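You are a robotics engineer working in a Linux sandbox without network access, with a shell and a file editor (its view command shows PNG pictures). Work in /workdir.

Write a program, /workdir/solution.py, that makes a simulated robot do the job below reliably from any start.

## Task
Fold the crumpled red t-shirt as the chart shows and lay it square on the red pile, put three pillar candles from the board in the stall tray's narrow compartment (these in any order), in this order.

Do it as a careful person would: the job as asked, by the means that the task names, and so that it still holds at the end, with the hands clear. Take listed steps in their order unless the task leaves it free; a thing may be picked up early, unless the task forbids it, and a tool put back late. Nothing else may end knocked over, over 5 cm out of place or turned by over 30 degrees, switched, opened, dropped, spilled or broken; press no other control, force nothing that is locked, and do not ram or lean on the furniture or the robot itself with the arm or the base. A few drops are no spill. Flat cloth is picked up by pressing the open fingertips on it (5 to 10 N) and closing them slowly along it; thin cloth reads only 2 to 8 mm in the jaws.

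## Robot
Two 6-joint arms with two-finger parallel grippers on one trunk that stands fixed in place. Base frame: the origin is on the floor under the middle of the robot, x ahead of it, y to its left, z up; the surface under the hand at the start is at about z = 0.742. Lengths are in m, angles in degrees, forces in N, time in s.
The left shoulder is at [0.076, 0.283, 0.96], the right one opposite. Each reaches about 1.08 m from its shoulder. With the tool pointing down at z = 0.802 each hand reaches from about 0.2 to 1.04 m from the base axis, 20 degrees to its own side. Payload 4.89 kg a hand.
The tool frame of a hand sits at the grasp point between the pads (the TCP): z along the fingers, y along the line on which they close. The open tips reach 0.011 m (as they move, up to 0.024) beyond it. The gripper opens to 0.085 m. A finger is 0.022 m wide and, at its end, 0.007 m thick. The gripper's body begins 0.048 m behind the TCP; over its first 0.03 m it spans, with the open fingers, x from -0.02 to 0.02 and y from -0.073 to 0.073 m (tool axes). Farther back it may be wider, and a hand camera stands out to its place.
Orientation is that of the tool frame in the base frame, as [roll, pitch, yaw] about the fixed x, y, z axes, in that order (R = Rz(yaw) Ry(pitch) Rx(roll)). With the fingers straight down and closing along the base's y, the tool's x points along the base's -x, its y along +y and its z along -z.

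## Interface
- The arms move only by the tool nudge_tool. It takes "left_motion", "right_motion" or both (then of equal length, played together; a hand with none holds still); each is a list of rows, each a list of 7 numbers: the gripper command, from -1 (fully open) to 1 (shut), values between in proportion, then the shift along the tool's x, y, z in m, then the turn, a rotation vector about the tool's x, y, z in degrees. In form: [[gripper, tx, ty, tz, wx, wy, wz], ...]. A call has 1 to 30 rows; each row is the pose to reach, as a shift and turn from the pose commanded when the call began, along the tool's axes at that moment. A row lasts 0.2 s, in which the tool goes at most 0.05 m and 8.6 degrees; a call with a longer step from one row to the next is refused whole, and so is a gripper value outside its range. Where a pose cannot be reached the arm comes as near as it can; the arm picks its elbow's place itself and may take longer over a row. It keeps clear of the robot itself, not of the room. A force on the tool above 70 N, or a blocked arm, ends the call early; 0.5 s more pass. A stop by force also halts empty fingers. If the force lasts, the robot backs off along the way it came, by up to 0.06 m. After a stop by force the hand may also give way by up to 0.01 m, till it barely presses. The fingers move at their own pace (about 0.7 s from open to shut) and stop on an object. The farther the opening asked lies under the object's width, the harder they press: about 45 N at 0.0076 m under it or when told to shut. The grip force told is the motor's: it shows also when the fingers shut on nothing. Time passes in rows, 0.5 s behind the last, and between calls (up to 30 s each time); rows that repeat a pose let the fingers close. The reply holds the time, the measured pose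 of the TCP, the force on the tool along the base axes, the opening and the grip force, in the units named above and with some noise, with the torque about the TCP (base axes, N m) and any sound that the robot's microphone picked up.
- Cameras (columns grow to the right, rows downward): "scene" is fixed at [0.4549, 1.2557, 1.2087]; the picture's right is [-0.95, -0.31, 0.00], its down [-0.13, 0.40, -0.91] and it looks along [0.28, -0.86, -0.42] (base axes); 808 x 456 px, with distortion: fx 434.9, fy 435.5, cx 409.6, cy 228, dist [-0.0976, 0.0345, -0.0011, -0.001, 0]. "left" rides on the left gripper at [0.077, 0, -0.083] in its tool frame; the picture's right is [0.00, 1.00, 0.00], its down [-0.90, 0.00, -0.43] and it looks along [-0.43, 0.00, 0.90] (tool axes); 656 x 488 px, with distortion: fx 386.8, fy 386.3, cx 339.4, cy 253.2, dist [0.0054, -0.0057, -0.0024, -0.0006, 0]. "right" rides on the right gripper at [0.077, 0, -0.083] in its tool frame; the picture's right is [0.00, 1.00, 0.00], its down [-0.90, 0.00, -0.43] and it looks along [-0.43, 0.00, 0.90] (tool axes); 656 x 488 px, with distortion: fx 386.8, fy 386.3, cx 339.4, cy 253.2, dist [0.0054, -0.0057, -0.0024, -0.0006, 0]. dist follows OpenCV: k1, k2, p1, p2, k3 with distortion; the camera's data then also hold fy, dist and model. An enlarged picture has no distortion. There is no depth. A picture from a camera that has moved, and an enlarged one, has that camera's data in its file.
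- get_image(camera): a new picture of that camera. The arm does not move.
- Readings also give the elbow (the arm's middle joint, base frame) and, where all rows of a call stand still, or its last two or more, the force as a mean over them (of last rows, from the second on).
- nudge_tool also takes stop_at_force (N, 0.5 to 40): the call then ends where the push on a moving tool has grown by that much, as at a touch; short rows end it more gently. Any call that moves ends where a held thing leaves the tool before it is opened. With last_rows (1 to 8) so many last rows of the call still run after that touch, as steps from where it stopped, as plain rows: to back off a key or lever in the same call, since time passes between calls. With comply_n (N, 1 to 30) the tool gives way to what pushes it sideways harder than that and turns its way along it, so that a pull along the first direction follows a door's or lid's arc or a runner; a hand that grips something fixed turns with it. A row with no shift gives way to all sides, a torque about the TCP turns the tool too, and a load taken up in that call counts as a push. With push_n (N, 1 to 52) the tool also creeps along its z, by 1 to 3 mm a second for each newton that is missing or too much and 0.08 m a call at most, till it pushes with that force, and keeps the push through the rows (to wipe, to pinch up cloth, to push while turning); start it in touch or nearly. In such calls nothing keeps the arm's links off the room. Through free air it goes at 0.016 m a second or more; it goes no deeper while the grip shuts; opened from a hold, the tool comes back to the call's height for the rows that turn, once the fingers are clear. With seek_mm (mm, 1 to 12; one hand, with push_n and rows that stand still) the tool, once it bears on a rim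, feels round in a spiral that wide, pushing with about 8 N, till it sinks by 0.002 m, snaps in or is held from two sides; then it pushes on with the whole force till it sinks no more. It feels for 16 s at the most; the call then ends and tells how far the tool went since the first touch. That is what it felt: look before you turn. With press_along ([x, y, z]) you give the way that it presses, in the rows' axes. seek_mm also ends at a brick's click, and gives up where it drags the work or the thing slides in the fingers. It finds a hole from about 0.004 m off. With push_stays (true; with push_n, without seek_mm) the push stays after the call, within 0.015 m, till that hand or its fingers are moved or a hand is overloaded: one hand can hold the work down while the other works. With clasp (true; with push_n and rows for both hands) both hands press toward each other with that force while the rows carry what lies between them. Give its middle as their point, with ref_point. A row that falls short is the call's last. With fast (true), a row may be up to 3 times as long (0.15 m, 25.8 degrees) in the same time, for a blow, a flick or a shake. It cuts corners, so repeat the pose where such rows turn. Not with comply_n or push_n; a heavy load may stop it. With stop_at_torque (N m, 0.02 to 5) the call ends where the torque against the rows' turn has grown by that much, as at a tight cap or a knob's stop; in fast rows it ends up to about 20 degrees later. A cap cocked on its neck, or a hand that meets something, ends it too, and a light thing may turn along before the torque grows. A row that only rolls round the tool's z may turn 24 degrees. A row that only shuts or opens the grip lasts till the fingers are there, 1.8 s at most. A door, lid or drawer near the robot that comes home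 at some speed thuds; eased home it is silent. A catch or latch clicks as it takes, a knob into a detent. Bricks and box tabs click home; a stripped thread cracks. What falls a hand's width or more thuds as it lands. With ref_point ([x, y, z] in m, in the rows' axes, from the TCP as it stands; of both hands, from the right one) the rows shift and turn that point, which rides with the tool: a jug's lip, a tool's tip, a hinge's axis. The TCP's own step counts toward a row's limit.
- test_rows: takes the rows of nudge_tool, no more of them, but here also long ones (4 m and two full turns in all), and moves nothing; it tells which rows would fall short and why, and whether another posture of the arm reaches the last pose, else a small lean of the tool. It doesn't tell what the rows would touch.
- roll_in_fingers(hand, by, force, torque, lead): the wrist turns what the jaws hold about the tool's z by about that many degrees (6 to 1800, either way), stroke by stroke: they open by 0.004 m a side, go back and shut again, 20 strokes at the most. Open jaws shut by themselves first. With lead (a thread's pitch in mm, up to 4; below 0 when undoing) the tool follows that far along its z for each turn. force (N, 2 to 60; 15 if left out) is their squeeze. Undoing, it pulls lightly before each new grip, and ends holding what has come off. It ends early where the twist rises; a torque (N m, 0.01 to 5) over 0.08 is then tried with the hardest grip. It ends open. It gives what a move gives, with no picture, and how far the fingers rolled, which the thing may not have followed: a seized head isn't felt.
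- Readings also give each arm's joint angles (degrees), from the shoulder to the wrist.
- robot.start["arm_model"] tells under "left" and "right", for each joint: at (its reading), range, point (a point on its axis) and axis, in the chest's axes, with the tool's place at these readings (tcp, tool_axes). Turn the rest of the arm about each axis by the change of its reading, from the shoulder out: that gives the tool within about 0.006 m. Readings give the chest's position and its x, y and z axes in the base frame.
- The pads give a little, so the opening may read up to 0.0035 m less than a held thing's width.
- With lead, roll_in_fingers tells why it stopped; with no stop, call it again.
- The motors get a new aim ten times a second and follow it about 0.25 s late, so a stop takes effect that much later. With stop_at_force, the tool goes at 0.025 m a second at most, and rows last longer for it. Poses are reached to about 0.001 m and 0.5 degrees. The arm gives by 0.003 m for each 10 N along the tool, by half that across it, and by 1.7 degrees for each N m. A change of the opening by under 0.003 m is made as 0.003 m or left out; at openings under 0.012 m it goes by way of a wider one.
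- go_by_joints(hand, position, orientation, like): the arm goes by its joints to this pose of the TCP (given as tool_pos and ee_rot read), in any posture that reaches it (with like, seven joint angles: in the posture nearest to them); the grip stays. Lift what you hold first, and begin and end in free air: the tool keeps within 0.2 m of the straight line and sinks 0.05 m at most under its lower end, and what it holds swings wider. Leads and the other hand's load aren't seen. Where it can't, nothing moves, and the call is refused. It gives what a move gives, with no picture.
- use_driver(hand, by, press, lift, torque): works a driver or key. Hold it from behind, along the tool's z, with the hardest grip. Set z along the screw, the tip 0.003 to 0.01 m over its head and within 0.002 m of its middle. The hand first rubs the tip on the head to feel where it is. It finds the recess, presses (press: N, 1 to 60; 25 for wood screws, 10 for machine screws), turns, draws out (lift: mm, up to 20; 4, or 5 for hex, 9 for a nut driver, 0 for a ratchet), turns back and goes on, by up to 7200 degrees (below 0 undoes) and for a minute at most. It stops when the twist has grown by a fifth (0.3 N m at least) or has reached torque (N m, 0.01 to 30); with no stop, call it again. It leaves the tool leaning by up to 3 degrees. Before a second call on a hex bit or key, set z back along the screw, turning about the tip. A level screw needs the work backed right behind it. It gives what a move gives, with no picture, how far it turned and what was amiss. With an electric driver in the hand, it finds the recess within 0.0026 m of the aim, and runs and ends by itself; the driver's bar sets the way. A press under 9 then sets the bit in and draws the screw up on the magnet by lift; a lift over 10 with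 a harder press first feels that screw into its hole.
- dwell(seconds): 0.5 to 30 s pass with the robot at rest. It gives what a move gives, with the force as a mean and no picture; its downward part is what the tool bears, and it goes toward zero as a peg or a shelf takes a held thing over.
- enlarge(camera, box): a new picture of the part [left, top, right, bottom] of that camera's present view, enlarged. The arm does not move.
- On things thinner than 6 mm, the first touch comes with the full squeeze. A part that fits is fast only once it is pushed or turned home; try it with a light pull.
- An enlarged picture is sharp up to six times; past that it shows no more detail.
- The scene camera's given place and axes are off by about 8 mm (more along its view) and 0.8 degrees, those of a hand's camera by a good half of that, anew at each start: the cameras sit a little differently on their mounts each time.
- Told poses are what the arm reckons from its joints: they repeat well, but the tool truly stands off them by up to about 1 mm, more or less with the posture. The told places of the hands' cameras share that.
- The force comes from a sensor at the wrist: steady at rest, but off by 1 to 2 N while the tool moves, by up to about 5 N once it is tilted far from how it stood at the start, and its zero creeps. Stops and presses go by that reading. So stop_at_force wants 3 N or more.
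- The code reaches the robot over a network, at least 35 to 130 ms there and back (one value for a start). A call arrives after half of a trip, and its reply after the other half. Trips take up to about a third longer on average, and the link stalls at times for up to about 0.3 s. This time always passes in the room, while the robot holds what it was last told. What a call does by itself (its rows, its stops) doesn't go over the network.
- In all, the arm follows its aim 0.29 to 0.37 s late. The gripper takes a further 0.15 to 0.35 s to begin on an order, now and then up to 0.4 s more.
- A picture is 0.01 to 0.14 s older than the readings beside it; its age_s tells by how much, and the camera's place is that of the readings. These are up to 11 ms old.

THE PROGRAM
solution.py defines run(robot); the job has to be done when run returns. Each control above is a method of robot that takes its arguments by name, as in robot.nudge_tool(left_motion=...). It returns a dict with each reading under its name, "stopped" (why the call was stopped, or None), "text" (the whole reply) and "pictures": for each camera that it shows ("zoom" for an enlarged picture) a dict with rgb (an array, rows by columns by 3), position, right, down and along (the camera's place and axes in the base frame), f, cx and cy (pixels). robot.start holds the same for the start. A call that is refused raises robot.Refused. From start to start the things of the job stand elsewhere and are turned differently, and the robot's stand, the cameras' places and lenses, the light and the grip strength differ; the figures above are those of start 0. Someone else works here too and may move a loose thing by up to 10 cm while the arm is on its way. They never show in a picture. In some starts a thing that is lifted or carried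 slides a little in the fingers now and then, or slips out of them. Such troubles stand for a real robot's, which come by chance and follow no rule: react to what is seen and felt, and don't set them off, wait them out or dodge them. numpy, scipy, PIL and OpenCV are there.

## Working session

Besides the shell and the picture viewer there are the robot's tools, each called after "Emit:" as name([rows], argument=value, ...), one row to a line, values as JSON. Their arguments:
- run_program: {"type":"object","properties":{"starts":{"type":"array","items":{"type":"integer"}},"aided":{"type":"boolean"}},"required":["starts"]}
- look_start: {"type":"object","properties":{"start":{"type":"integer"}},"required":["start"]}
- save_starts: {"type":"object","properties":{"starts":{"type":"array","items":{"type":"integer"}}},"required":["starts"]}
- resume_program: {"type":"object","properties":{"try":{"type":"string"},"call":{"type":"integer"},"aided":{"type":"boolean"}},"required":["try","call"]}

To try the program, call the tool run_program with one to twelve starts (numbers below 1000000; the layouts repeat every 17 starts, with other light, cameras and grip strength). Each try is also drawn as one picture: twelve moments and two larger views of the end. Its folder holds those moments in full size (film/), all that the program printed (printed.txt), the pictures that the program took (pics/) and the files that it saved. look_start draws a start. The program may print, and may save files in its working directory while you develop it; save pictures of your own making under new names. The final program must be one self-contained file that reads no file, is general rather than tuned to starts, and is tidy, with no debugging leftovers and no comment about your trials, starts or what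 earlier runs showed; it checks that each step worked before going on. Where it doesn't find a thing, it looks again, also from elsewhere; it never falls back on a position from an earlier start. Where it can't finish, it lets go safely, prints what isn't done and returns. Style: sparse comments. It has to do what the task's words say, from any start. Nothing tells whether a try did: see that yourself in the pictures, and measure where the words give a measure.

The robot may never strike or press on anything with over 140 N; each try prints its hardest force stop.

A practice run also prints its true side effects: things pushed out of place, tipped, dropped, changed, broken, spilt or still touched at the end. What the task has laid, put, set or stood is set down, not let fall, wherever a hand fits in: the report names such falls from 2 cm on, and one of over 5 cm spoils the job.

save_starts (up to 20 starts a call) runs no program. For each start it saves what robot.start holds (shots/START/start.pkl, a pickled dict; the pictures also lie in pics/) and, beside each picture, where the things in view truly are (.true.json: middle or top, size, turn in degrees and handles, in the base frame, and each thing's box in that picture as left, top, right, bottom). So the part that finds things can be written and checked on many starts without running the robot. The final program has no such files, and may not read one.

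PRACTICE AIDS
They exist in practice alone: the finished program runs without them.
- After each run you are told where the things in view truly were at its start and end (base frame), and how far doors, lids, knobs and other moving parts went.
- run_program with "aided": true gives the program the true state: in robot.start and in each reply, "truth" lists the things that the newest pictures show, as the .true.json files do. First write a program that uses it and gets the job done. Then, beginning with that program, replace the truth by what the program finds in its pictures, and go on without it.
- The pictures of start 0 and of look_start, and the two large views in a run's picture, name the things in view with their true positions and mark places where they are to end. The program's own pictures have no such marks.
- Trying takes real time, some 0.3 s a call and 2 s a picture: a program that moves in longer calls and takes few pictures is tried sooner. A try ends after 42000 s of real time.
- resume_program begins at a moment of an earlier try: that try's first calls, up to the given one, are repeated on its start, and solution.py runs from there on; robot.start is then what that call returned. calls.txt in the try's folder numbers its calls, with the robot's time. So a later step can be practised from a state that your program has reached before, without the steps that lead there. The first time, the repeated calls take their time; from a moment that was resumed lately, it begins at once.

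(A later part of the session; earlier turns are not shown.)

```bash
cd /workdir; wc -l src/*.py; cat src/10_geometry.py src/20_views.py src/30_arms.py
```

```text
  174 src/10_geometry.py
  119 src/20_views.py
   74 src/30_arms.py
  187 src/40_scene.py
  168 src/45_shirt.py
  216 src/50_layout.py
  117 src/60_routes.py
  120 src/70_worker.py
  250 src/80_folding.py
  136 src/85_stacking.py
  108 src/90_candles.py
 1669 total
"""Fold the red t-shirt, lay it on the pile, then stand three candles in the stall tray.

The chart's folds are made with the shirt face up: sides, sleeves and hem are tucked
under, so the packet has collar and print on top without being turned over.
"""
import contextlib
import itertools
from collections import namedtuple

import cv2
import numpy as np
from scipy import ndimage, optimize
from scipy.spatial.transform import Rotation

LEFT, RIGHT = HANDS = ('left', 'right')
OTHER = {LEFT: RIGHT, RIGHT: LEFT}
SIDE = {LEFT: 1.0, RIGHT: -1.0}
ARM_BASE = {hand: np.array([0.06, 0.42 * SIDE[hand], 0.96]) for hand in HANDS}
UP = np.array([0.0, 0.0, 1.0])
TIP = 0.024  # shut fingertips beyond the TCP
FULL_OPEN = 0.085

Pose = namedtuple('Pose', 'tip R')


class Setback(Exception):
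    """A step did not work."""


# ---------------------------------------------------------------- geometry

def length(v):
    return np.linalg.norm(v, axis=-1)


def unit(v):
    v = np.asarray(v, float)
    return v / (length(v)[..., None] + 1e-12)


def dot(a, b):
    return (a * b).sum(-1)


def nearest(xy, spots):
    return length(np.asarray(xy)[..., None, :2] - np.reshape(spots, (-1, 2))).min(-1, initial=9.0)


def toward(degrees):
    return np.stack([np.cos(np.radians(degrees)), np.sin(np.radians(degrees))], -1)


def bearing(v):
    return np.degrees(np.arctan2(v[..., 1], v[..., 0]))


def wrap(degrees, period=360):
    return (degrees + period / 2) % period - period / 2


def at_height(xy, z):
    xy = np.asarray(xy, float)[..., :2]
    return np.concatenate([xy, np.zeros_like(xy[..., :1]) + np.asarray(z)[..., None]], -1)


def turned(rotvec):
    rotvec = np.asarray(rotvec, float)
    matrices = Rotation.from_rotvec(rotvec.reshape(-1, 3), degrees=True).as_matrix()
    return matrices.reshape(rotvec.shape + (3,))


def turn_between(R0, R1):
    return Rotation.from_matrix(R0.T @ R1).as_rotvec(degrees=True)


def tool(yaw, ahead=0.0, aside=0.0):
    """Fingers down, closing across `yaw`, their tips leaning ahead along it and to its left."""
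    yaw, ahead, aside = np.broadcast_arrays(yaw, ahead, aside)
    lean = turned(np.stack([aside, -ahead, 0 * yaw], -1))
    return turned(yaw[..., None] * UP) @ lean @ np.diag([-1.0, 1.0, -1.0])


class Place(namedtuple('Place', 'xy heading')):
    """A frame on the table; its own coordinates are (ahead, left)."""

    def point(self, ahead, left=0.0):
        return (self.xy + np.asarray(ahead)[..., None] * toward(self.heading)
                + np.asarray(left)[..., None] * toward(self.heading + 90))

    def local(self, xy):
        offset = np.asarray(xy)[..., :2] - self.xy
        return dot(offset, toward(self.heading)), dot(offset, toward(self.heading + 90))

    def shifted(self, ahead, left=0.0, turn=0.0):
        return Place(self.point(ahead, left), self.heading + turn)


def between(left, right):
    """The place that has these two spots at its sides, and how far they are from it."""
    return Place((left + right) / 2, wrap(bearing(left - right) - 90)), length(left - right) / 2


# ---------------------------------------------------------------- arm model

BALL_RADII = np.array([0.02, 0.045, 0.025, 0.025, 0.028, 0.046, 0.045, 0.049, 0.056, 0.066,
                       0.066, 0.054, 0.054, 0.054, 0.054, 0.109, 0.092, 0.064, 0.06, 0.085])
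PARK = {hand: Pose(np.array([0.37, 0.48 * SIDE[hand], 1.15]), tool(0)) for hand in HANDS}


def outward(hand, xy):
    return bearing(np.asarray(xy)[..., :2] - ARM_BASE[hand][:2])


def distance_from(hand, xy):
    return length(np.asarray(xy)[..., :2] - ARM_BASE[hand][:2])


def nearer_hand(xy):
    return min(HANDS, key=lambda hand: abs(distance_from(hand, xy) - 0.6))


def posture(hand, pose):
    """Azimuth, reach and height of the wrist, then its pitch, bend and roll."""
    x, y, z = np.moveaxis(pose.R, -1, 0)
    wrist = pose.tip - 0.266 * z - ARM_BASE[hand]
    offset = np.arcsin(0.134 / np.maximum(length(wrist[..., :2]), 0.134))
    azimuth = bearing(wrist) + SIDE[hand] * np.degrees(offset)
    out, across = at_height(toward(azimuth), 0), at_height(toward(azimuth + 90), 0)
    link = unit(np.cross(z, across))
    wrist = wrist - 0.1 * link
    angles = np.degrees([np.arctan2(link[..., 2], dot(link, out)),
                         np.arcsin(np.clip(dot(z, across), -1, 1)),
                         np.arctan2(dot(link, y), -dot(link, x))])
    return np.stack([azimuth, dot(wrist, out), wrist[..., 2], *angles], -1)


def pose_of(hand, q):
    out, across = at_height(toward(q[0]), 0), at_height(toward(q[0] + 90), 0)
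    (cp, sp), (cb, sb), (cr, sr) = toward(q[3:])
    link = cp * out + sp * UP
    z = cb * np.cross(across, link) + sb * across
    x = -cr * link - sr * np.cross(z, link)
    wrist = ARM_BASE[hand] + q[1] * out + q[2] * UP - 0.134 * SIDE[hand] * across
    return Pose(wrist + 0.1 * link + 0.266 * z, np.stack([x, np.cross(z, x), z], 1))


def arm_shape(hand, pose):
    """Balls that cover hand and forearm, and how far the arm is from its own limits."""
    azimuth, reach, height, pitch, bend, roll = np.moveaxis(posture(hand, pose), -1, 0)
    x, y, z = np.moveaxis(pose.R, -1, 0)
    base, tip = ARM_BASE[hand], pose.tip + 0 * z
    inward = at_height(toward(azimuth - 90 * SIDE[hand]), 0)
    span = np.hypot(reach, height)
    bent = np.clip(span, 0.05, 0.8169)
    rise = np.arctan2(height, reach) + np.arccos((0.027 + bent ** 2) / (0.85 * bent) - 1e-4)
    elbow = base + 0.425 * at_height(np.cos(rise)[..., None] * toward(azimuth), np.sin(rise))
    wrist = base + at_height(reach[..., None] * toward(azimuth), height)
    body = tip - 0.079 * z
    balls = np.stack([tip - 0.022 * z, body, body + 0.04 * y, body - 0.04 * y,
                      tip - 0.114 * z + 0.082 * x, tip - 0.144 * z, tip - 0.204 * z, tip - 0.28 * z,
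                      wrist + 0.134 * inward, wrist + 0.07 * inward, wrist - 0.02 * inward,
                      *[wrist + f * (elbow - wrist) for f in (0.2, 0.4, 0.6, 0.8)],
                      *[elbow + 0.138 * inward + f * (base - elbow) for f in (0, 0.17, 0.36, 0.58, 1)]], -2)
    off_stand = length(np.maximum(balls[..., :11, ::2] - (0.2, 0.8), 0)).min(-1) - 0.06
    margin = np.minimum.reduce([0.809 - span, span - 0.21, reach - 0.08, off_stand,
                                length(tip - 0.266 * z - base) - 0.3,
                                (165 - abs(roll)) / 500, (65 - abs(bend)) / 500,
                                (85 - abs(pitch - 40)) / 500])
    return balls, margin


def arms_gap(balls, others):
    apart = length(balls[..., :, None, :] - others[..., None, :, :])
    return (apart - BALL_RADII[:, None] - BALL_RADII).min((-1, -2))


# ---------------------------------------------------------------- pictures

class Grid:
    """Square cells about a place; rows run ahead and columns to the left."""

    def __init__(self, place, ahead, left, cell):
        self.place, self.cell = place.shifted(-ahead, -left), cell
        self.shape = round(2 * ahead / cell) + 1, round(2 * left / cell) + 1
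        self.xy = self.place.point(*np.indices(self.shape) * cell)

    def index(self, xy):
        return np.stack(self.place.local(xy)) / self.cell

    def sample(self, image, xy):
        index = self.index(xy)
        values = ndimage.map_coordinates(image, index.reshape(2, -1), float, 1, 'nearest')
        return values.reshape(index.shape[1:])

    def depth(self, mask):
        """Distance to the mask's outline, positive inside."""
        inside, outside = (ndimage.distance_transform_edt(m) for m in (mask, ~mask))
        return self.cell * np.where(mask, inside - 0.5, 0.5 - outside)

    def outline(self, mask):
        """Anticlockwise, seen from above."""
        contours = cv2.findContours(mask.astype(np.uint8), cv2.RETR_EXTERNAL, cv2.CHAIN_APPROX_NONE)[0]
        columns, rows = max(contours, key=len)[:, 0].T
        return self.xy[rows, columns]


Colours = namedtuple('Colours', 'shown light warm table wood red')


class View:
    """A hand camera's picture; `mount` corrects its place and `tint` makes the table grey."""

    def __init__(self, picture, mount=np.zeros(6), tint=np.ones(3)):
        self.rgb, self.tint = picture['rgb'], tint
        self.K = np.array([[picture['f'], 0, picture['cx']],
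                           [0, picture.get('fy', picture['f']), picture['cy']], [0, 0, 1]])
        self.dist = np.array(picture.get('dist', np.zeros(5)), float)
        axes = np.stack([picture['right'], picture['down'], picture['along']], 1)
        self.eye = picture['position'] + axes @ mount[:3]
        self.axes = axes @ turned(mount[3:])

    def project(self, points):
        x, y, z = np.moveaxis((points - self.eye) @ self.axes, -1, 0)
        x, y = x / np.maximum(z, 1e-3), y / np.maximum(z, 1e-3)
        r2 = x * x + y * y
        k1, k2, p1, p2, k3 = self.dist
        gain = 1 + r2 * (k1 + r2 * (k2 + r2 * k3))
        bent = np.stack([x * gain + 2 * p1 * x * y + p2 * (r2 + 2 * x * x),
                         y * gain + 2 * p2 * x * y + p1 * (r2 + 2 * y * y)], -1)
        return np.where(r2[..., None] < 2, bent * self.K.diagonal()[:2] + self.K[:2, 2], -1e3)

    def bearings(self, pixels):
        flat = cv2.undistortPoints(np.array(pixels, float).reshape(-1, 1, 2), self.K, self.dist)
        return unit(at_height(flat[:, 0], 1))

    def shows(self, points):
        """Inside the picture and clear of the open fingers."""
        u, v = np.moveaxis(self.project(points), -1, 0)
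        rows, columns = self.rgb.shape[:2]
        fingers = (v > 0.61 * rows) & (abs(u - self.K[0, 2]) > 0.17 * columns)
        return (u > 1) & (u < columns - 2) & (v > 1) & (v < 0.9 * rows) & ~fingers

    def colours(self, points):
        pixels = self.project(points).astype(np.float32)
        smooth = cv2.GaussianBlur(self.rgb.astype(np.float32), (0, 0), 0.6)
        r, g, b = np.moveaxis((cv2.remap(smooth, pixels, None, cv2.INTER_LINEAR) + 4) / self.tint, -1, 0)
        warm, blue, shown = np.log(r / g), np.log(b / g), self.shows(points)
        return Colours(shown, g, warm,
                       shown & (abs(warm) < 0.035) & (abs(blue) < 0.04) & (g > 65) & (g < 240),
                       shown & (warm > 0.08) & (blue < -0.1) & (warm < -2.2 * blue) & (g > 30),
                       shown & (warm > 0.4) & (warm > -2.2 * blue) & (r > 30))


def table_tint(pictures):
    """The commonest tint among the bright pixels."""
    pixels = np.concatenate([cv2.blur(p['rgb'], (5, 5))[::4, ::4].reshape(-1, 3) for p in pictures]) + 4.0
    bright = pixels[pixels[:, 1] > max(125, np.median(pixels[:, 1]))]
    tints = bright / bright[:, 1:2]
    tint = np.median(tints, 0)
    return np.median(tints[length(tints - tint) < 0.03], 0)


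def fit_mounts(shots):
    """Correct both cameras' mounts so that rays to matched features meet."""
    sift, seen = cv2.SIFT_create(contrastThreshold=0.015), []
    for hand, picture in shots:
        view = View(picture)
        keys, codes = sift.detectAndCompute(cv2.cvtColor(view.rgb, cv2.COLOR_RGB2GRAY), None)
        if len(keys) > 20:
            rays = view.bearings(np.array([key.pt for key in keys]) - 0.25)
            keep = view.shows(view.eye + rays @ view.axes.T)
            seen.append((HANDS.index(hand), view, rays[keep], codes[keep]))
    pairs = []
    for a, b in itertools.combinations(seen, 2):
        matches = [(m[0].queryIdx, m[0].trainIdx) for m in cv2.BFMatcher().knnMatch(a[3], b[3], k=2)
                   if len(m) == 2 and m[0].distance < 0.75 * m[1].distance]
        if len(matches) >= 6:
            pairs.append([(s[0], s[1], s[2][list(picks)]) for s, picks in zip((a, b), zip(*matches))])
    spread = np.array([0.004] * 3 + [0.4] * 3)

    def misses(x, scale):
        mounts, errors = x.reshape(2, 6) * spread, [x]
        for pair in pairs:
            a, b = (rays @ (view.axes @ turned(mounts[i, 3:])).T for i, view, rays in pair)
            base = unit(np.subtract(*(view.eye + view.axes @ mounts[i, :3] for i, view, _ in pair)))
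            miss = np.cross(a, b) @ base / np.hypot(length(np.cross(a, base)), length(np.cross(b, base)))
            errors.append(np.tanh(miss / scale))
        return np.concatenate(errors)

    x = np.zeros(12)
    for scale in (0.015, 0.005, 0.0015):
        x = optimize.least_squares(misses, x, args=(scale,), max_nfev=20).x
    return dict(zip(HANDS, x.reshape(2, 6) * spread))


# ---------------------------------------------------------------- moving

Step = namedtuple('Step', 'path opening speed rows', defaults=((), None, 0.2, 1))


def blend(a, b, share):
    return Pose(a.tip + share * (b.tip - a.tip), a.R @ turned(share * turn_between(a.R, b.R)))


def moved(poses, shift):
    return {hand: Pose(pose.tip + shift, pose.R) for hand, pose in poses.items()}


class Arms:
    def __init__(self, robot):
        self.robot, self.reading = robot, robot.start
        self.opening = {hand: self.width(hand) for hand in HANDS}

    def pose(self, hand):
        R = Rotation.from_euler('xyz', self.reading[hand + '_ee_rot'], degrees=True).as_matrix()
        return Pose(self.reading[hand + '_tool_pos'] + TIP * R[:, 2], R)

    def poses(self, hands=HANDS):
        return {hand: self.pose(hand) for hand in hands}

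    def width(self, hand):
        return self.reading[hand + '_gripper_width']

    def grips(self, hand):
        return self.width(hand) > self.opening[hand] + (0.003 if self.opening[hand] else 0.0008)

    def motion(self, rows):
        motion = {}
        for hand, now in self.poses(rows[0][0]).items():
            motion[hand + '_motion'] = [
                [float(np.clip(1 - 2 * opening[hand] / FULL_OPEN, -1, 1))]
                + (now.R.T @ (poses[hand].tip - TIP * poses[hand].R[:, 2] - now.tip) + TIP * UP).tolist()
                + turn_between(now.R, poses[hand].R).tolist() for poses, opening in rows]
        return motion

    def move(self, hands, *steps, **options):
        """Play the steps; tell whether a touch that was asked for ended them."""
        rows, poses, opening = [], self.poses(hands), self.opening
        for step in steps:
            if step.opening is not None:
                opening = {**opening, **dict.fromkeys(hands, step.opening)}
            path = [poses] + [{**poses, **stop} for stop in step.path or [{}]]
            times = np.cumsum([0] + [
                1e-6 + max(max(length(b[h].tip - a[h].tip) / step.speed,
                               length(turn_between(a[h].R, b[h].R)) / (190 * step.speed)) for h in hands)
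                for a, b in zip(path, path[1:])])
            count = max(step.rows, int(np.ceil(times[-1] / 0.2)))
            for at in np.interp(np.linspace(0, times[-1], count + 1)[1:], times, range(len(path))):
                i = min(int(at), len(path) - 2)
                rows.append(({h: blend(path[i][h], path[i + 1][h], at - i) for h in hands}, opening))
            poses = path[-1]
        for i in range(0, len(rows), 30):
            self.reading = self.robot.nudge_tool(**self.motion(rows[i:i + 30]), **options)
            self.opening = rows[i:i + 30][-1][1]
            stopped = self.reading['stopped']
            if stopped and 'stop_at_force' in options:
                return True
            if stopped:
                raise Setback(stopped)
        if 'push_n' not in options and self.short_of(poses):
            self.reading = self.robot.dwell(seconds=0.6)
            if self.short_of(poses):
                raise Setback('a pose was not reached')
        return False

    def short_of(self, poses):
        return any(length(self.pose(hand).tip - pose.tip) > 0.012 for hand, pose in poses.items())
```

```bash
cd /workdir; cat src/60_routes.py src/70_worker.py
```

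```text
# ---------------------------------------------------------------- how to get there

# Fingertips by hand, the yaw across which they close, and the lean wished for: of both, and toward each other.
Station = namedtuple('Station', 'tips yaw lean pinch toe_in', defaults=((0, 0), False, 0))
LEANS = np.array([lean for lean in itertools.product(range(-70, 71, 10), repeat=2) if np.hypot(*lean) < 73])
IMPOSSIBLE = 1e4
RIGID = (IMPOSSIBLE, IMPOSSIBLE)
PINCH_COSTS = (LEANS[:, 0] / 15) ** 2 + excess(abs(LEANS[:, :1]) - 30, 2) + IMPOSSIBLE * (LEANS[:, 1] != 0)


def smoothest(leans, rolls, costs, stiffness):
    """The cheapest chain of leans, one for each point of a way; a stiff load resists their change."""
    total, origins, weights = costs[0], [], np.array([0.0025, 0.0025, *stiffness])
    for i in range(1, len(costs)):
        change = (leans[i - 1][:, None] - leans[i]) ** 2 @ weights
        steps = total[:, None] + change + IMPOSSIBLE * (abs(rolls[i - 1][:, None] - rolls[i]) > 90)
        origins.append(steps.argmin(0))
        total = steps.min(0) + costs[i]
    picks = [total.argmin()]
    for origin in reversed(origins):
        picks.insert(0, origin[picks[0]])
    return total.min(), (np.arange(len(picks)), np.array(picks))


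def best_route(bench, choices, twists, held, stiffness):
    """Legs of poses, one leg a station, for the best of these (penalty, stations)."""
    least, legs = 200, None
    for penalty, stations in sorted(choices, key=lambda choice: choice[0]):
        if penalty >= least:
            break
        hands = list(stations[0].tips)
        idle = [arm_shape(hand, held.get(hand, PARK[hand]))[0] for hand in HANDS if hand not in hands]
        ends = np.cumsum([0] + [1 + int(max(abs(b.yaw - a.yaw) / 30,
                                            *(length(b.tips[h] - a.tips[h]) / 0.15 for h in hands)))
                                for a, b in zip(stations, stations[1:])])
        shares = np.stack([np.interp(range(ends[-1] + 1), ends, row) for row in np.eye(len(ends))], 1)
        options = {hand: [] for hand in hands}
        for hand, flip, twist in itertools.product(hands, (0, 180), twists):
            yaws = shares @ [[s.yaw + flip + twist] for s in stations]
            poses = Pose((shares @ [s.tips[hand] for s in stations])[:, None], tool(yaws, *LEANS.T))
            balls, margin = arm_shape(hand, poses)
            if margin.max(1).min() < 0:
                continue
            rolls = posture(hand, poses)[..., 5]
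            own = LEANS + (shares @ [(SIDE[hand] * s.toe_in, 0) for s in stations])[:, None]
            leans = Place(0, yaws).point(*LEANS.T) - (shares @ [s.lean for s in stations])[:, None]
            costs = ((length(leans) / 50) ** 2 + excess(0.002 - bench.headroom(balls)[..., 1:], 0.002)
                     + IMPOSSIBLE * (margin < 0) + (twist / 12) ** 2 / len(yaws))
            costs[ends[[s.pinch for s in stations]]] += PINCH_COSTS
            if hand in held:
                costs[0] += (6 * (3 - (poses.R[0] * held[hand].R).sum((1, 2)))
                             + excess(abs(rolls[0, :, None] - posture(hand, held[hand])[5]) - 150, 20))
            options[hand].append((costs.min(1).sum(), poses, balls, np.dstack([leans, own]), rolls, costs))
        for choice in sorted(itertools.product(*options.values()), key=lambda c: sum(o[0] for o in c)):
            if penalty + sum(option[0] for option in choice) >= least:
                break
            for order in itertools.permutations(zip(hands, choice)):
                total, way, others = penalty, {}, idle
                for hand, (_, poses, balls, leans, rolls, costs) in order:
                    for gap in (arms_gap(balls, other) for other in others):
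                        costs = costs + IMPOSSIBLE * (gap < 0.012) + excess(0.05 - gap[..., None], 0.012)
                    cost, picks = smoothest(leans, rolls, costs, stiffness)
                    total, others = total + cost, [balls[picks][:, None]]
                    way[hand] = list(map(Pose, poses.tip[:, 0], poses.R[picks]))
                if total < least:
                    least, legs = total, [[{h: way[h][i + 1] for h in hands} for i in range(a, b)]
                                          for a, b in zip([-1, *ends], ends)]
    if legs is None:
        raise Setback('the arms found no way')
    return legs


def swing(start, goal, straight):
    """Poses between two, by the joints; the fingertips may keep to straight lines."""
    path = [dict(start) for _ in range(16)]
    for hand in goal:
        postures = np.linspace(posture(hand, start[hand]), posture(hand, goal[hand]), len(path))
        for poses, q, tip in zip(path, postures, np.linspace(start[hand].tip, goal[hand].tip, len(path))):
            poses[hand] = Pose(tip, pose_of(hand, q).R) if straight else pose_of(hand, q)
    return path[1:]


def slack(bench, path):
    """For each pose, how far the arms are from their limits, each other and all else."""
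    poses = {hand: Pose(*map(np.array, zip(*(stop[hand] for stop in path)))) for hand in HANDS}
    balls, gaps = map(list, zip(*(arm_shape(hand, poses[hand]) for hand in HANDS)))
    gaps.append(arms_gap(*balls) - 0.025)
    if bench:
        gaps += [bench.headroom(arm).min(-1) - 0.012 for arm in balls]
    return np.min(gaps, 0)


def free_way(bench, start, goal, tether=np.inf):
    def raised(poses, z):
        return {h: Pose(at_height(poses[h].tip, max(poses[h].tip[2], z)), poses[h].R) for h in goal}

    ends = slack(bench, [start, {**start, **goal}]).min()
    detours = [[]] + [[raised(start, z), raised(goal, z)] for z in (0.92, 1.1)]
    detours += [[raised(start, 0.92), {h: PARK[h] for h in goal}, raised(goal, 0.92)]]
    detours += [[{h: Pose(PARK[h].tip, poses[h].R) for h in goal}] for poses in (start, goal)]
    orders = [[goal]] + [[[hand], [OTHER[hand]]] for hand in HANDS if len(goal) == 2]
    ways = []
    for order, detour, straight in itertools.product(orders, detours, (True, False)):
        path = [start]
        for stop, hands in itertools.product(detour + [goal], order):
            path += swing(path[-1], {hand: stop[hand] for hand in hands}, straight)
        span = max(length(poses[LEFT].tip - poses[RIGHT].tip) for poses in path)
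        least = min(slack(bench, path).min() - min(ends, 0), tether - span)
        if least > -0.001:
            return path
        ways.append((least, path))
    least, path = max(ways, key=lambda way: way[0])
    if least < -0.012:
        raise Setback('the arms found no free way')
    return path


# ---------------------------------------------------------------- looking and reaching

CAMERA = np.array([0.077, 0, -0.083 - TIP])
TABLE_GUESS = 0.742


def sighting(target, distance, R, off_axis):
    """The pose that shows the target so many degrees off the fingers' direction."""
    cos, sin = toward(off_axis)
    return Pose(target - R @ (CAMERA + distance * np.array([-sin, 0, cos])), R)


class Worker:
    def __init__(self, robot):
        self.robot, self.arms = robot, Arms(robot)
        self.bench, self.mounts, self.tints, self.holding = None, {}, {}, set()

    def alone(self, poses):
        """These poses, with an idle hand out of the way."""
        return {**{hand: PARK[hand] for hand in HANDS if hand not in self.holding}, **poses}

    def route(self, *choices, twists=(0, -15, 15, -30, 30), stiffness=(0, 0)):
        """Each choice is a list of stations, or a penalty and such a list."""
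        choices = [choice if isinstance(choice, tuple) else (0, choice) for choice in choices]
        return best_route(self.bench, choices, twists, self.arms.poses(self.holding), stiffness)

    def travel(self, goal, opening=None, tether=np.inf):
        path = free_way(self.bench, self.arms.poses(), goal, tether)
        self.arms.move(list(goal), Step(path, opening, 0.22))

    def follow(self, *legs, speed=0.2):
        self.arms.move(list(legs[0][0]), *(Step(leg, speed=speed) for leg in legs))

    def grasp(self, down, opening, width):
        hand, = down[-1]
        self.holding.add(hand)
        self.follow(down, speed=0.1)
        self.arms.move([hand], Step(opening=opening))
        if abs(self.arms.width(hand) - width) > 0.004:
            raise Setback('the fingers missed their hold')

    def release(self, opening, *legs):
        hands, self.holding = list(self.holding), set()
        self.arms.move(hands, Step(opening=opening), *(Step(leg, speed=0.08) for leg in legs[:-1]), Step(legs[-1]))

    def picture(self, hand):
        return self.robot.get_image(camera=hand)['pictures'][hand]

    def look(self, hand):
        return View(self.picture(hand), self.mounts[hand], self.tints[hand])

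    def overlook(self, xy, distance, offsets, hand=None):
        """Views from above of points ahead and left of a spot, as seen from the arm's base."""
        hand = hand or nearer_hand(xy)
        place, views = Place(xy, outward(hand, xy)), []
        for offset in offsets:
            target = at_height(place.point(*offset), self.bench.z)
            goals = [self.alone({hand: sighting(target, distance, tool(place.heading, lean), 14)})
                     for lean in sorted(range(-44, 45, 3), key=lambda lean: abs(lean + 14))]
            slacks = slack(self.bench, [{**self.arms.poses(), **goal} for goal in goals])
            self.travel(goals[np.minimum(slacks, 0.005).argmax()], FULL_OPEN)
            views.append(self.look(hand))
        return views

    def survey(self):
        middle = np.mean([pose.tip[1] for pose in self.arms.poses().values()]) + 0.1
        lanes = {LEFT: 0.24 + 0.7 * middle, RIGHT: -0.22 + 0.5 * middle}
        shots = []
        for x, z, yaw, ahead, aside in [(0.42, 1.22, 0, -20, 0), (0.6, 1.25, 0, 5, 0),
                                        (0.66, 1.18, -75, 5, 15), (0.66, 1.18, 75, -5, -15)]:
            self.travel({h: Pose(np.array([x, lanes[h], z]), tool(yaw * SIDE[h], ahead, aside * SIDE[h]))
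                         for h in HANDS}, FULL_OPEN)
            shots += [(hand, self.picture(hand)) for hand in HANDS]
        self.mounts = fit_mounts(shots)
        self.tints = {hand: table_tint([p for h, p in shots if h == hand]) for hand in HANDS}
        views = [View(picture, self.mounts[hand], self.tints[hand]) for hand, picture in shots]
        self.bench = Bench(views, self.touch_table(ROOM.depth(bare_table(views, TABLE_GUESS))))
        self.see_candles(self.bench.board)

    def touch_table(self, room):
        merits = {h: np.minimum(room, 0.15) - 0.3 * abs(distance_from(h, ROOM.xy) - 0.65) for h in HANDS}
        hand = max(HANDS, key=lambda h: merits[h].max())
        xy = ROOM.xy.reshape(-1, 2)[merits[hand].argmax()]
        above = {hand: Pose(at_height(xy, TABLE_GUESS + 0.25), tool(outward(hand, xy)))}
        self.travel(self.alone(above), 0.015)
        self.follow([moved(above, -0.225 * UP)])
        if not self.arms.move([hand], Step([moved(above, -0.28 * UP)], speed=0.02), stop_at_force=5):
            raise Setback('the table was not felt')
        self.arms.move([hand], Step(rows=4), push_n=3)
        z = self.arms.pose(hand).tip[2]
        self.follow([above])
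        return z

    def see_candles(self, xy, view=None, around=0.22):
        """Renew what is known of the standing candles near a spot."""
        view = view or self.overlook(xy, 0.5, [(0, 0)])[0]
        grid, top = Grid(Place(xy, 0), around, around, 0.002), self.bench.z + BOARD_TOP + CANDLE_HEIGHT
        in_sight = grid.depth(view.shows(at_height(grid.xy, top)) & (length(grid.xy - xy) < around))
        seen = find_candles(view, grid, top)
        unseen = [candle for candle in self.bench.candles if grid.sample(in_sight, candle) < 0.03]
        self.bench.update(candles=distinct(seen + unseen))
        return seen

    def see_stall(self, beside=None):
        """Find the tray again. With no shirt beside it, the shirt covers the pile."""
        bench, (tray, pile) = self.bench, self.bench.stall
        grid = Grid(tray, 0.33, 0.29, 0.002)
        allowed = (bench.inside(grid.xy) > 0.005) | (bench.off_tray(grid.xy) < 0.005)
        if beside:
            allowed &= outside(beside, grid.xy) > 0.008
        for offset in [(0, 0), (-0.1, 0), (0.1, 0.06), (0.1, -0.06)]:
            views = self.overlook(tray.xy, 0.56, [offset])
            stall = find_stall(views, grid, bench.z, allowed)
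            if stall:
                covered = pile._replace(place=carried_along(pile.place, tray, stall.tray))
                bench.update(stall=stall if beside else Stall(stall.tray, covered))
                return views[0]
        raise Setback('the stall tray was not found')
```

```bash
cd /workdir; cat src/80_folding.py
```

```text
# ---------------------------------------------------------------- folding

FIRM_PINCH = 0.0022
SLANT = 32  # of a held corner against the way that it is trailed
# The way of the hands that tuck a side: outward from its fold line, and height.
TUCK = [(-0.17, 0.18), (-0.17, 0.145), (-0.08, 0.065), (-0.04, 0.035), (0.005, 0.012)]
# The way of the hands that hold the shoulders: ahead, height and lean.
LAY_OUT = [(-0.288, 0.55, 0), (-0.438, 0.47, 0), (-0.166, 0.18, 20), (-0.045, 0.075, 25), (-0.075, 0.014, 25),
           (0, 0.012, 25), (0, 0.04, 25), (-0.03, 0.14, 20)]


class Folder(Worker):
    def __init__(self, robot):
        super().__init__(robot)
        self.slants, self.poor_ends, self.lays, self.hangs_short = itertools.cycle([-SLANT, SLANT]), [], 0, False

    def pair(self, place, ahead, half_span, height, lean=0.0, pinch=False):
        """A station of both hands side by side, closing along the place's heading."""
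        tips = {h: at_height(place.point(ahead, SIDE[h] * half_span), self.bench.z + height) for h in HANDS}
        return Station(tips, place.heading + 90, lean * toward(place.heading), pinch)

    def pinch(self, above, down, opening, feel=False):
        arms, hands = self.arms, list(above[-1])
        self.travel(self.alone(above[-1]), opening)
        self.holding.update(hands)
        for _ in range(3):
            spots = {hand: down[-1][hand] for hand in hands}
            if feel:
                arms.move(hands, Step([moved(spots, -0.015 * UP)], speed=0.025), stop_at_force=4)
            else:
                self.follow([{h: Pose(tip + (0.003 + 0.011 * abs(R[2, 0])) * UP, R) for h, (tip, R) in spots.items()}])
            arms.move(hands, Step(rows=3), push_n=6)
            if any(arms.pose(hand).tip[2] > spots[hand].tip[2] + 0.012 for hand in hands):
                raise Setback('the fingers came down on something else')
            with contextlib.suppress(Setback):
                arms.move(hands, Step(opening=0, rows=2), push_n=6)
                hands = [hand for hand in hands if arms.width(hand) < FIRM_PINCH]
            if not hands:
                return
            opening += 0.008
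            arms.move(hands, Step(opening=0.015), Step([moved(arms.poses(hands), 0.03 * UP)]), Step(opening=opening))
        raise Setback('the cloth would not be pinched')

    def check_hold(self):
        if not all(map(self.arms.grips, self.holding)):
            raise Setback('the cloth is not in the fingers')

    def span(self):
        return length(self.arms.pose(LEFT).tip - self.arms.pose(RIGHT).tip)

    def see_cloth(self, close=False):
        for _ in range(3):
            offsets = [(-0.03, 0)] if close else [(-0.14, 0), (0.12, 0)]
            cloth = Cloth(self.overlook(self.bench.shirt, 0.42 if close else 0.6, offsets), self.bench)
            shift, self.bench.shirt = length(cloth.middle - self.bench.shirt), cloth.middle
            if shift < 0.08:
                break
        return cloth

    def find_shirt(self):
        bench = self.bench
        for spot in (bench.shirt, plan_relay(bench), bench.heap, bench.board, bench.stall.tray.xy):
            bench.shirt = spot
            with contextlib.suppress(Setback):
                return self.see_cloth(close=length(spot - bench.heap) < 0.1)
        bench.shirt = bench.stall.pile.place.xy
        raise Setback('the shirt was not found')

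    def corner(self, cloth, costs):
        """A hand, a sharp corner heading into the cloth, and ways to pinch it; by a rim, closing along it."""
        bench = self.bench
        inward, blunt = cloth.corners()
        spots = cloth.outline + 0.013 * inward
        unfit = excess(0.015 - np.minimum(bench.inside(spots), bench.off_tray(spots))[:, None], 0.005)
        costs = {h: costs[h] + 50 * blunt + unfit + reach_cost(h, spots[:, None], outward(h, spots[:, None]))
                 for h in costs}
        hand = min(costs, key=lambda h: costs[h].min())
        spot, way_in = spots[costs[hand].argmin()], inward[costs[hand].argmin()]
        corner, off_rim, ways = Place(spot, bearing(way_in)), bench.clear(spot), []
        if abs(off_rim) < 0.05:
            around = toward(np.arange(0, 360, 30))
            way_in = np.sign(off_rim) * unit(bench.clear(spot + 0.015 * around) @ around)
        for twist in range(-60, 91, 30):
            xy = spot + max(0.022 + 0.024 * abs(toward(twist)[1]) - abs(off_rim), 0) * way_in
            ways.append((abs(twist) / 10, [Station({hand: at_height(xy, bench.z + z)}, bearing(way_in) + twist,
                                                   pinch=True) for z in (0.06, 0.012)]))
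        return hand, corner, ways

    def trail(self, holder, corner, ways, place, slant):
        """Let the shirt hang from one corner, then drag its lowest part straight on the table."""
        def onward(yaw):
            return [Station({holder: at_height(xy, self.bench.z + z)}, yaw) for xy, z in points]

        points = [(plan_lift(self.bench, holder, corner.xy), TRAIL[0][1])]
        points += [(place.point(ahead), z) for ahead, z in TRAIL]
        turn = wrap(place.heading + slant - corner.heading)
        above, down, *lift, lower, drag = self.route(*(
            (penalty + abs(wrap(more)) / 10,
             way + [Station({holder: way[0].tips[holder] + 0.2 * UP}, way[0].yaw)] + onward(way[0].yaw + turn + more))
            for penalty, way in ways for more in (0, -40, 40, -80, 80, -360 * np.sign(turn))), twists=[0])
        self.pinch(above, down, 0.04, feel=True)
        self.follow(*lift)
        self.check_hold()
        self.bench.shirt = place.xy
        self.follow(lower, drag, speed=0.12)
        self.check_hold()

    def lay_aside(self, holder):
        """Trail the shirt from this hand onto the free table."""
        place, xy = plan_trail(self.bench, holder)[1], self.arms.pose(holder).tip[:2]
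        points = [(plan_lift(self.bench, holder, xy), TRAIL[0][1])]
        points += [(place.point(ahead), z) for ahead, z in TRAIL[:2] + [(-0.18, 0.33), (0.15, 0.04)]]
        first, *legs = self.route([Station({holder: at_height(xy, self.bench.z + z)}, 0) for xy, z in points],
                                  twists=range(-60, 91, 30))
        self.travel(self.alone(first[-1]))
        self.bench.shirt, self.poor_ends = place.xy, [points[-1][0]] if self.hangs_short else []
        self.follow(*legs)

    def take_far_end(self, hand, place):
        end, self.hangs_short = place.xy, True
        for _ in range(3):
            cloth = Cloth(self.overlook(end, 0.42, [(-0.03, 0)], hand), self.bench)
            distances = length(cloth.outline - place.point(0.5))
            aim, end = end, cloth.outline[distances.argmax()]
            if length(end - aim) < 0.1:
                break
        self.hangs_short = False
        self.pinch(*self.route(*self.corner(cloth, {hand: -400 * distances})[2], twists=[0]), 0.04, feel=True)

    def draw(self, holder, place):
        """Stretch the shirt between the hands and draw what hangs from them onto the table."""
        def station(span, loose, ahead, height, back, higher):
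            sleeve = at_height(place.point(ahead, -side * SLEEVE_GRIP), self.bench.z + height)
            to_hem = unit(at_height(place.point(back, side * (SLEEVE_TIP[1] + BODY)) - place.xy, higher))
            tips = {OTHER[holder]: sleeve, holder: sleeve + (span - loose) * to_hem}
            for tip in tips.values():
                under = Place(tip[:2], place.heading).point(*patch(-0.025, 0.06, 0.025, 0.01))
                tip[2] = max(tip[2], self.bench.z + self.bench.highest(under) + 0.015)
            return Station(tips, place.heading, 30 * toward(place.heading + 40 * side))

        side = SIDE[holder]
        bar, stretch, *_ = self.route([station(self.span(), 0, *DRAW[0][1:])]
                                      + [station(DIAGONAL + 0.03, *step) for step in DRAW])
        self.travel(bar[-1], tether=self.span() + 0.005)
        self.arms.move(HANDS, Step(stretch, speed=0.025), stop_at_force=4)
        self.check_hold()
        self.bench.shirt = place.point(-0.17)
        *legs, up = self.route([station(self.span(), *step) for step in DRAW])
        self.poor_ends = [up[-1][holder].tip[:2]] if self.span() < DIAGONAL - 0.026 else []
        self.follow(*legs)
        self.release(0.05, up)
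        return place

    def unfurl(self, cloth, face_down=None):
        """Take the shirt by two opposite ends; a hand that reaches across turns it over."""
        slants = dict.fromkeys(HANDS, next(self.slants))
        barred = dict.fromkeys(HANDS, 30 * (nearest(cloth.outline, self.poor_ends) < 0.07))
        if face_down:
            slants = {h: SLANT * SIDE[h] for h in HANDS}
            barred = {h: 1000 * length(cloth.outline - face_down.point(HEM, -SIDE[h] * BODY)) for h in HANDS}
        trails = {h: plan_trail(self.bench, h, slants[h]) for h in HANDS}
        holder, corner, ways = self.corner(cloth, {h: barred[h] + 2 * cost - 15 * place.local(cloth.middle)[0]
                                                   for h, (cost, place) in trails.items()})
        self.trail(holder, corner, ways, trails[holder][1], slants[holder])
        self.take_far_end(OTHER[holder], trails[holder][1])
        return self.draw(holder, plan_draw(self.bench, holder))

    def lay_out(self, collar, goal):
        """Lift the shirt by its shoulders and lay it down from the hem on; tell whether the arms could."""
        if collar.grips is None:
            return False
        (start, half), (end, taut) = between(*collar.grips), between(*goal.point(*collar.spots.T))
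        midway = Place((start.point(-0.08) + end.point(LAY_OUT[0][0])) / 2, (start.heading + end.heading) / 2)
        stations = [self.pair(start, 0, half, 0.07), self.pair(start, 0, half, 0, pinch=True),
                    self.pair(start, -0.08, taut, 0.42), self.pair(midway, 0, taut, 0.52)]
        stations += [self.pair(end, ahead, taut, height, lean) for ahead, height, lean in LAY_OUT]
        try:
            above, down, *legs, clear, up = self.route(stations, twists=range(-75, 91, 15))
        except Setback:
            return False
        self.pinch(above, down, 0.03)
        self.follow(*legs[:3])
        self.check_hold()
        self.bench.shirt = goal.point(HEM / 2)
        self.follow(legs[3])
        self.follow(*legs[4:])
        self.release(0.03, clear, up)
        return True

    def spread(self, goal):
        """Bring the shirt to lie flat and face up; tell where, and which sides are untidy."""
        expected, cloth = None, self.find_shirt()
        for _ in range(14):
            collar = cloth.collar(expected)
            shirt, untidy = cloth.fit(collar.place if collar else goal) if expected is goal else (None, [])
            if shirt and cloth.print_place(shirt):
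                return shirt, untidy
            self.lays += 1
            if collar and not shirt and self.lays < 4 and self.lay_out(collar, goal):
                expected = goal
            else:
                self.lays = 0
                expected = self.unfurl(cloth, face_down=shirt)
            cloth = self.see_cloth()
        raise Setback('the shirt would not lie flat')

    def tuck(self, shirt, side, drags, high):
        """Lift the shirt along a fold line and lay it down again over its hanging side and sleeve.

        A high lift also lets the other side drop open.
        """
        def station(hands, place, out, height, stretch=0.008, pinch=False):
            spots = place.point(grips + (stretch, -stretch), side * (FOLD_LINE + out))
            return Station(dict(zip(hands, at_height(spots, self.bench.z + height))), place.heading, pinch=pinch)

        grips, after = np.array(TUCK_GRIPS), after_tuck(shirt, side, drags)
        grips[1] += np.clip(0.012 - self.bench.inside(shirt.point(grips[1], side * FOLD_LINE)), 0, 0.07)
        lifts = [(60 * high, [])] + high * [(0, [(-0.25, 0.4), (-0.37, 0.37)]), (20, [(-0.25, 0.4), (-0.3, 0.33)])]
        above, down, lift, *lay, clear, up = self.route(*((penalty, [
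            station(hands, shirt, 0, 0.07, 0), station(hands, shirt, 0, 0, 0, True),
            *(station(hands, shirt, *spot) for spot in swing_out + TUCK),
            *(station(hands, after, *spot) for spot in ((-0.015, 0.006), (0.01, 0.014), (0, 0.14)))])
            for hands in (HANDS, HANDS[::-1]) for penalty, swing_out in lifts))
        self.pinch(above, down, 0.032)
        self.follow(lift)
        self.check_hold()
        self.bench.shirt = after.point(HEM / 2)
        self.follow(*lay)
        self.release(0.014, clear, up)
        return after

    def fold_sides(self):
        (shirt, untidy), tucked = self.spread(plan_layout(self.bench).flat), []
        for _ in range(7):
            if untidy:
                plan, tucked = plan_layout(self.bench, shirt, [(-untidy[0], untidy[0])]), []
            else:
                plan = plan_layout(self.bench, shirt, itertools.permutations({1, -1} - set(tucked)))
            expected = self.tuck(shirt, plan.side, plan.drags, bool(untidy))
            tucked.append(plan.side)
            cloth, caught = self.see_cloth(), untidy[1:]
            shirt, untidy = cloth.fit(expected, tucked)
            if not shirt or not cloth.print_place(shirt):
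                break
            untidy = untidy or caught
            if len(tucked) == 2 and not untidy:
                return shirt
        raise Setback('the sides did not fold neatly')
```

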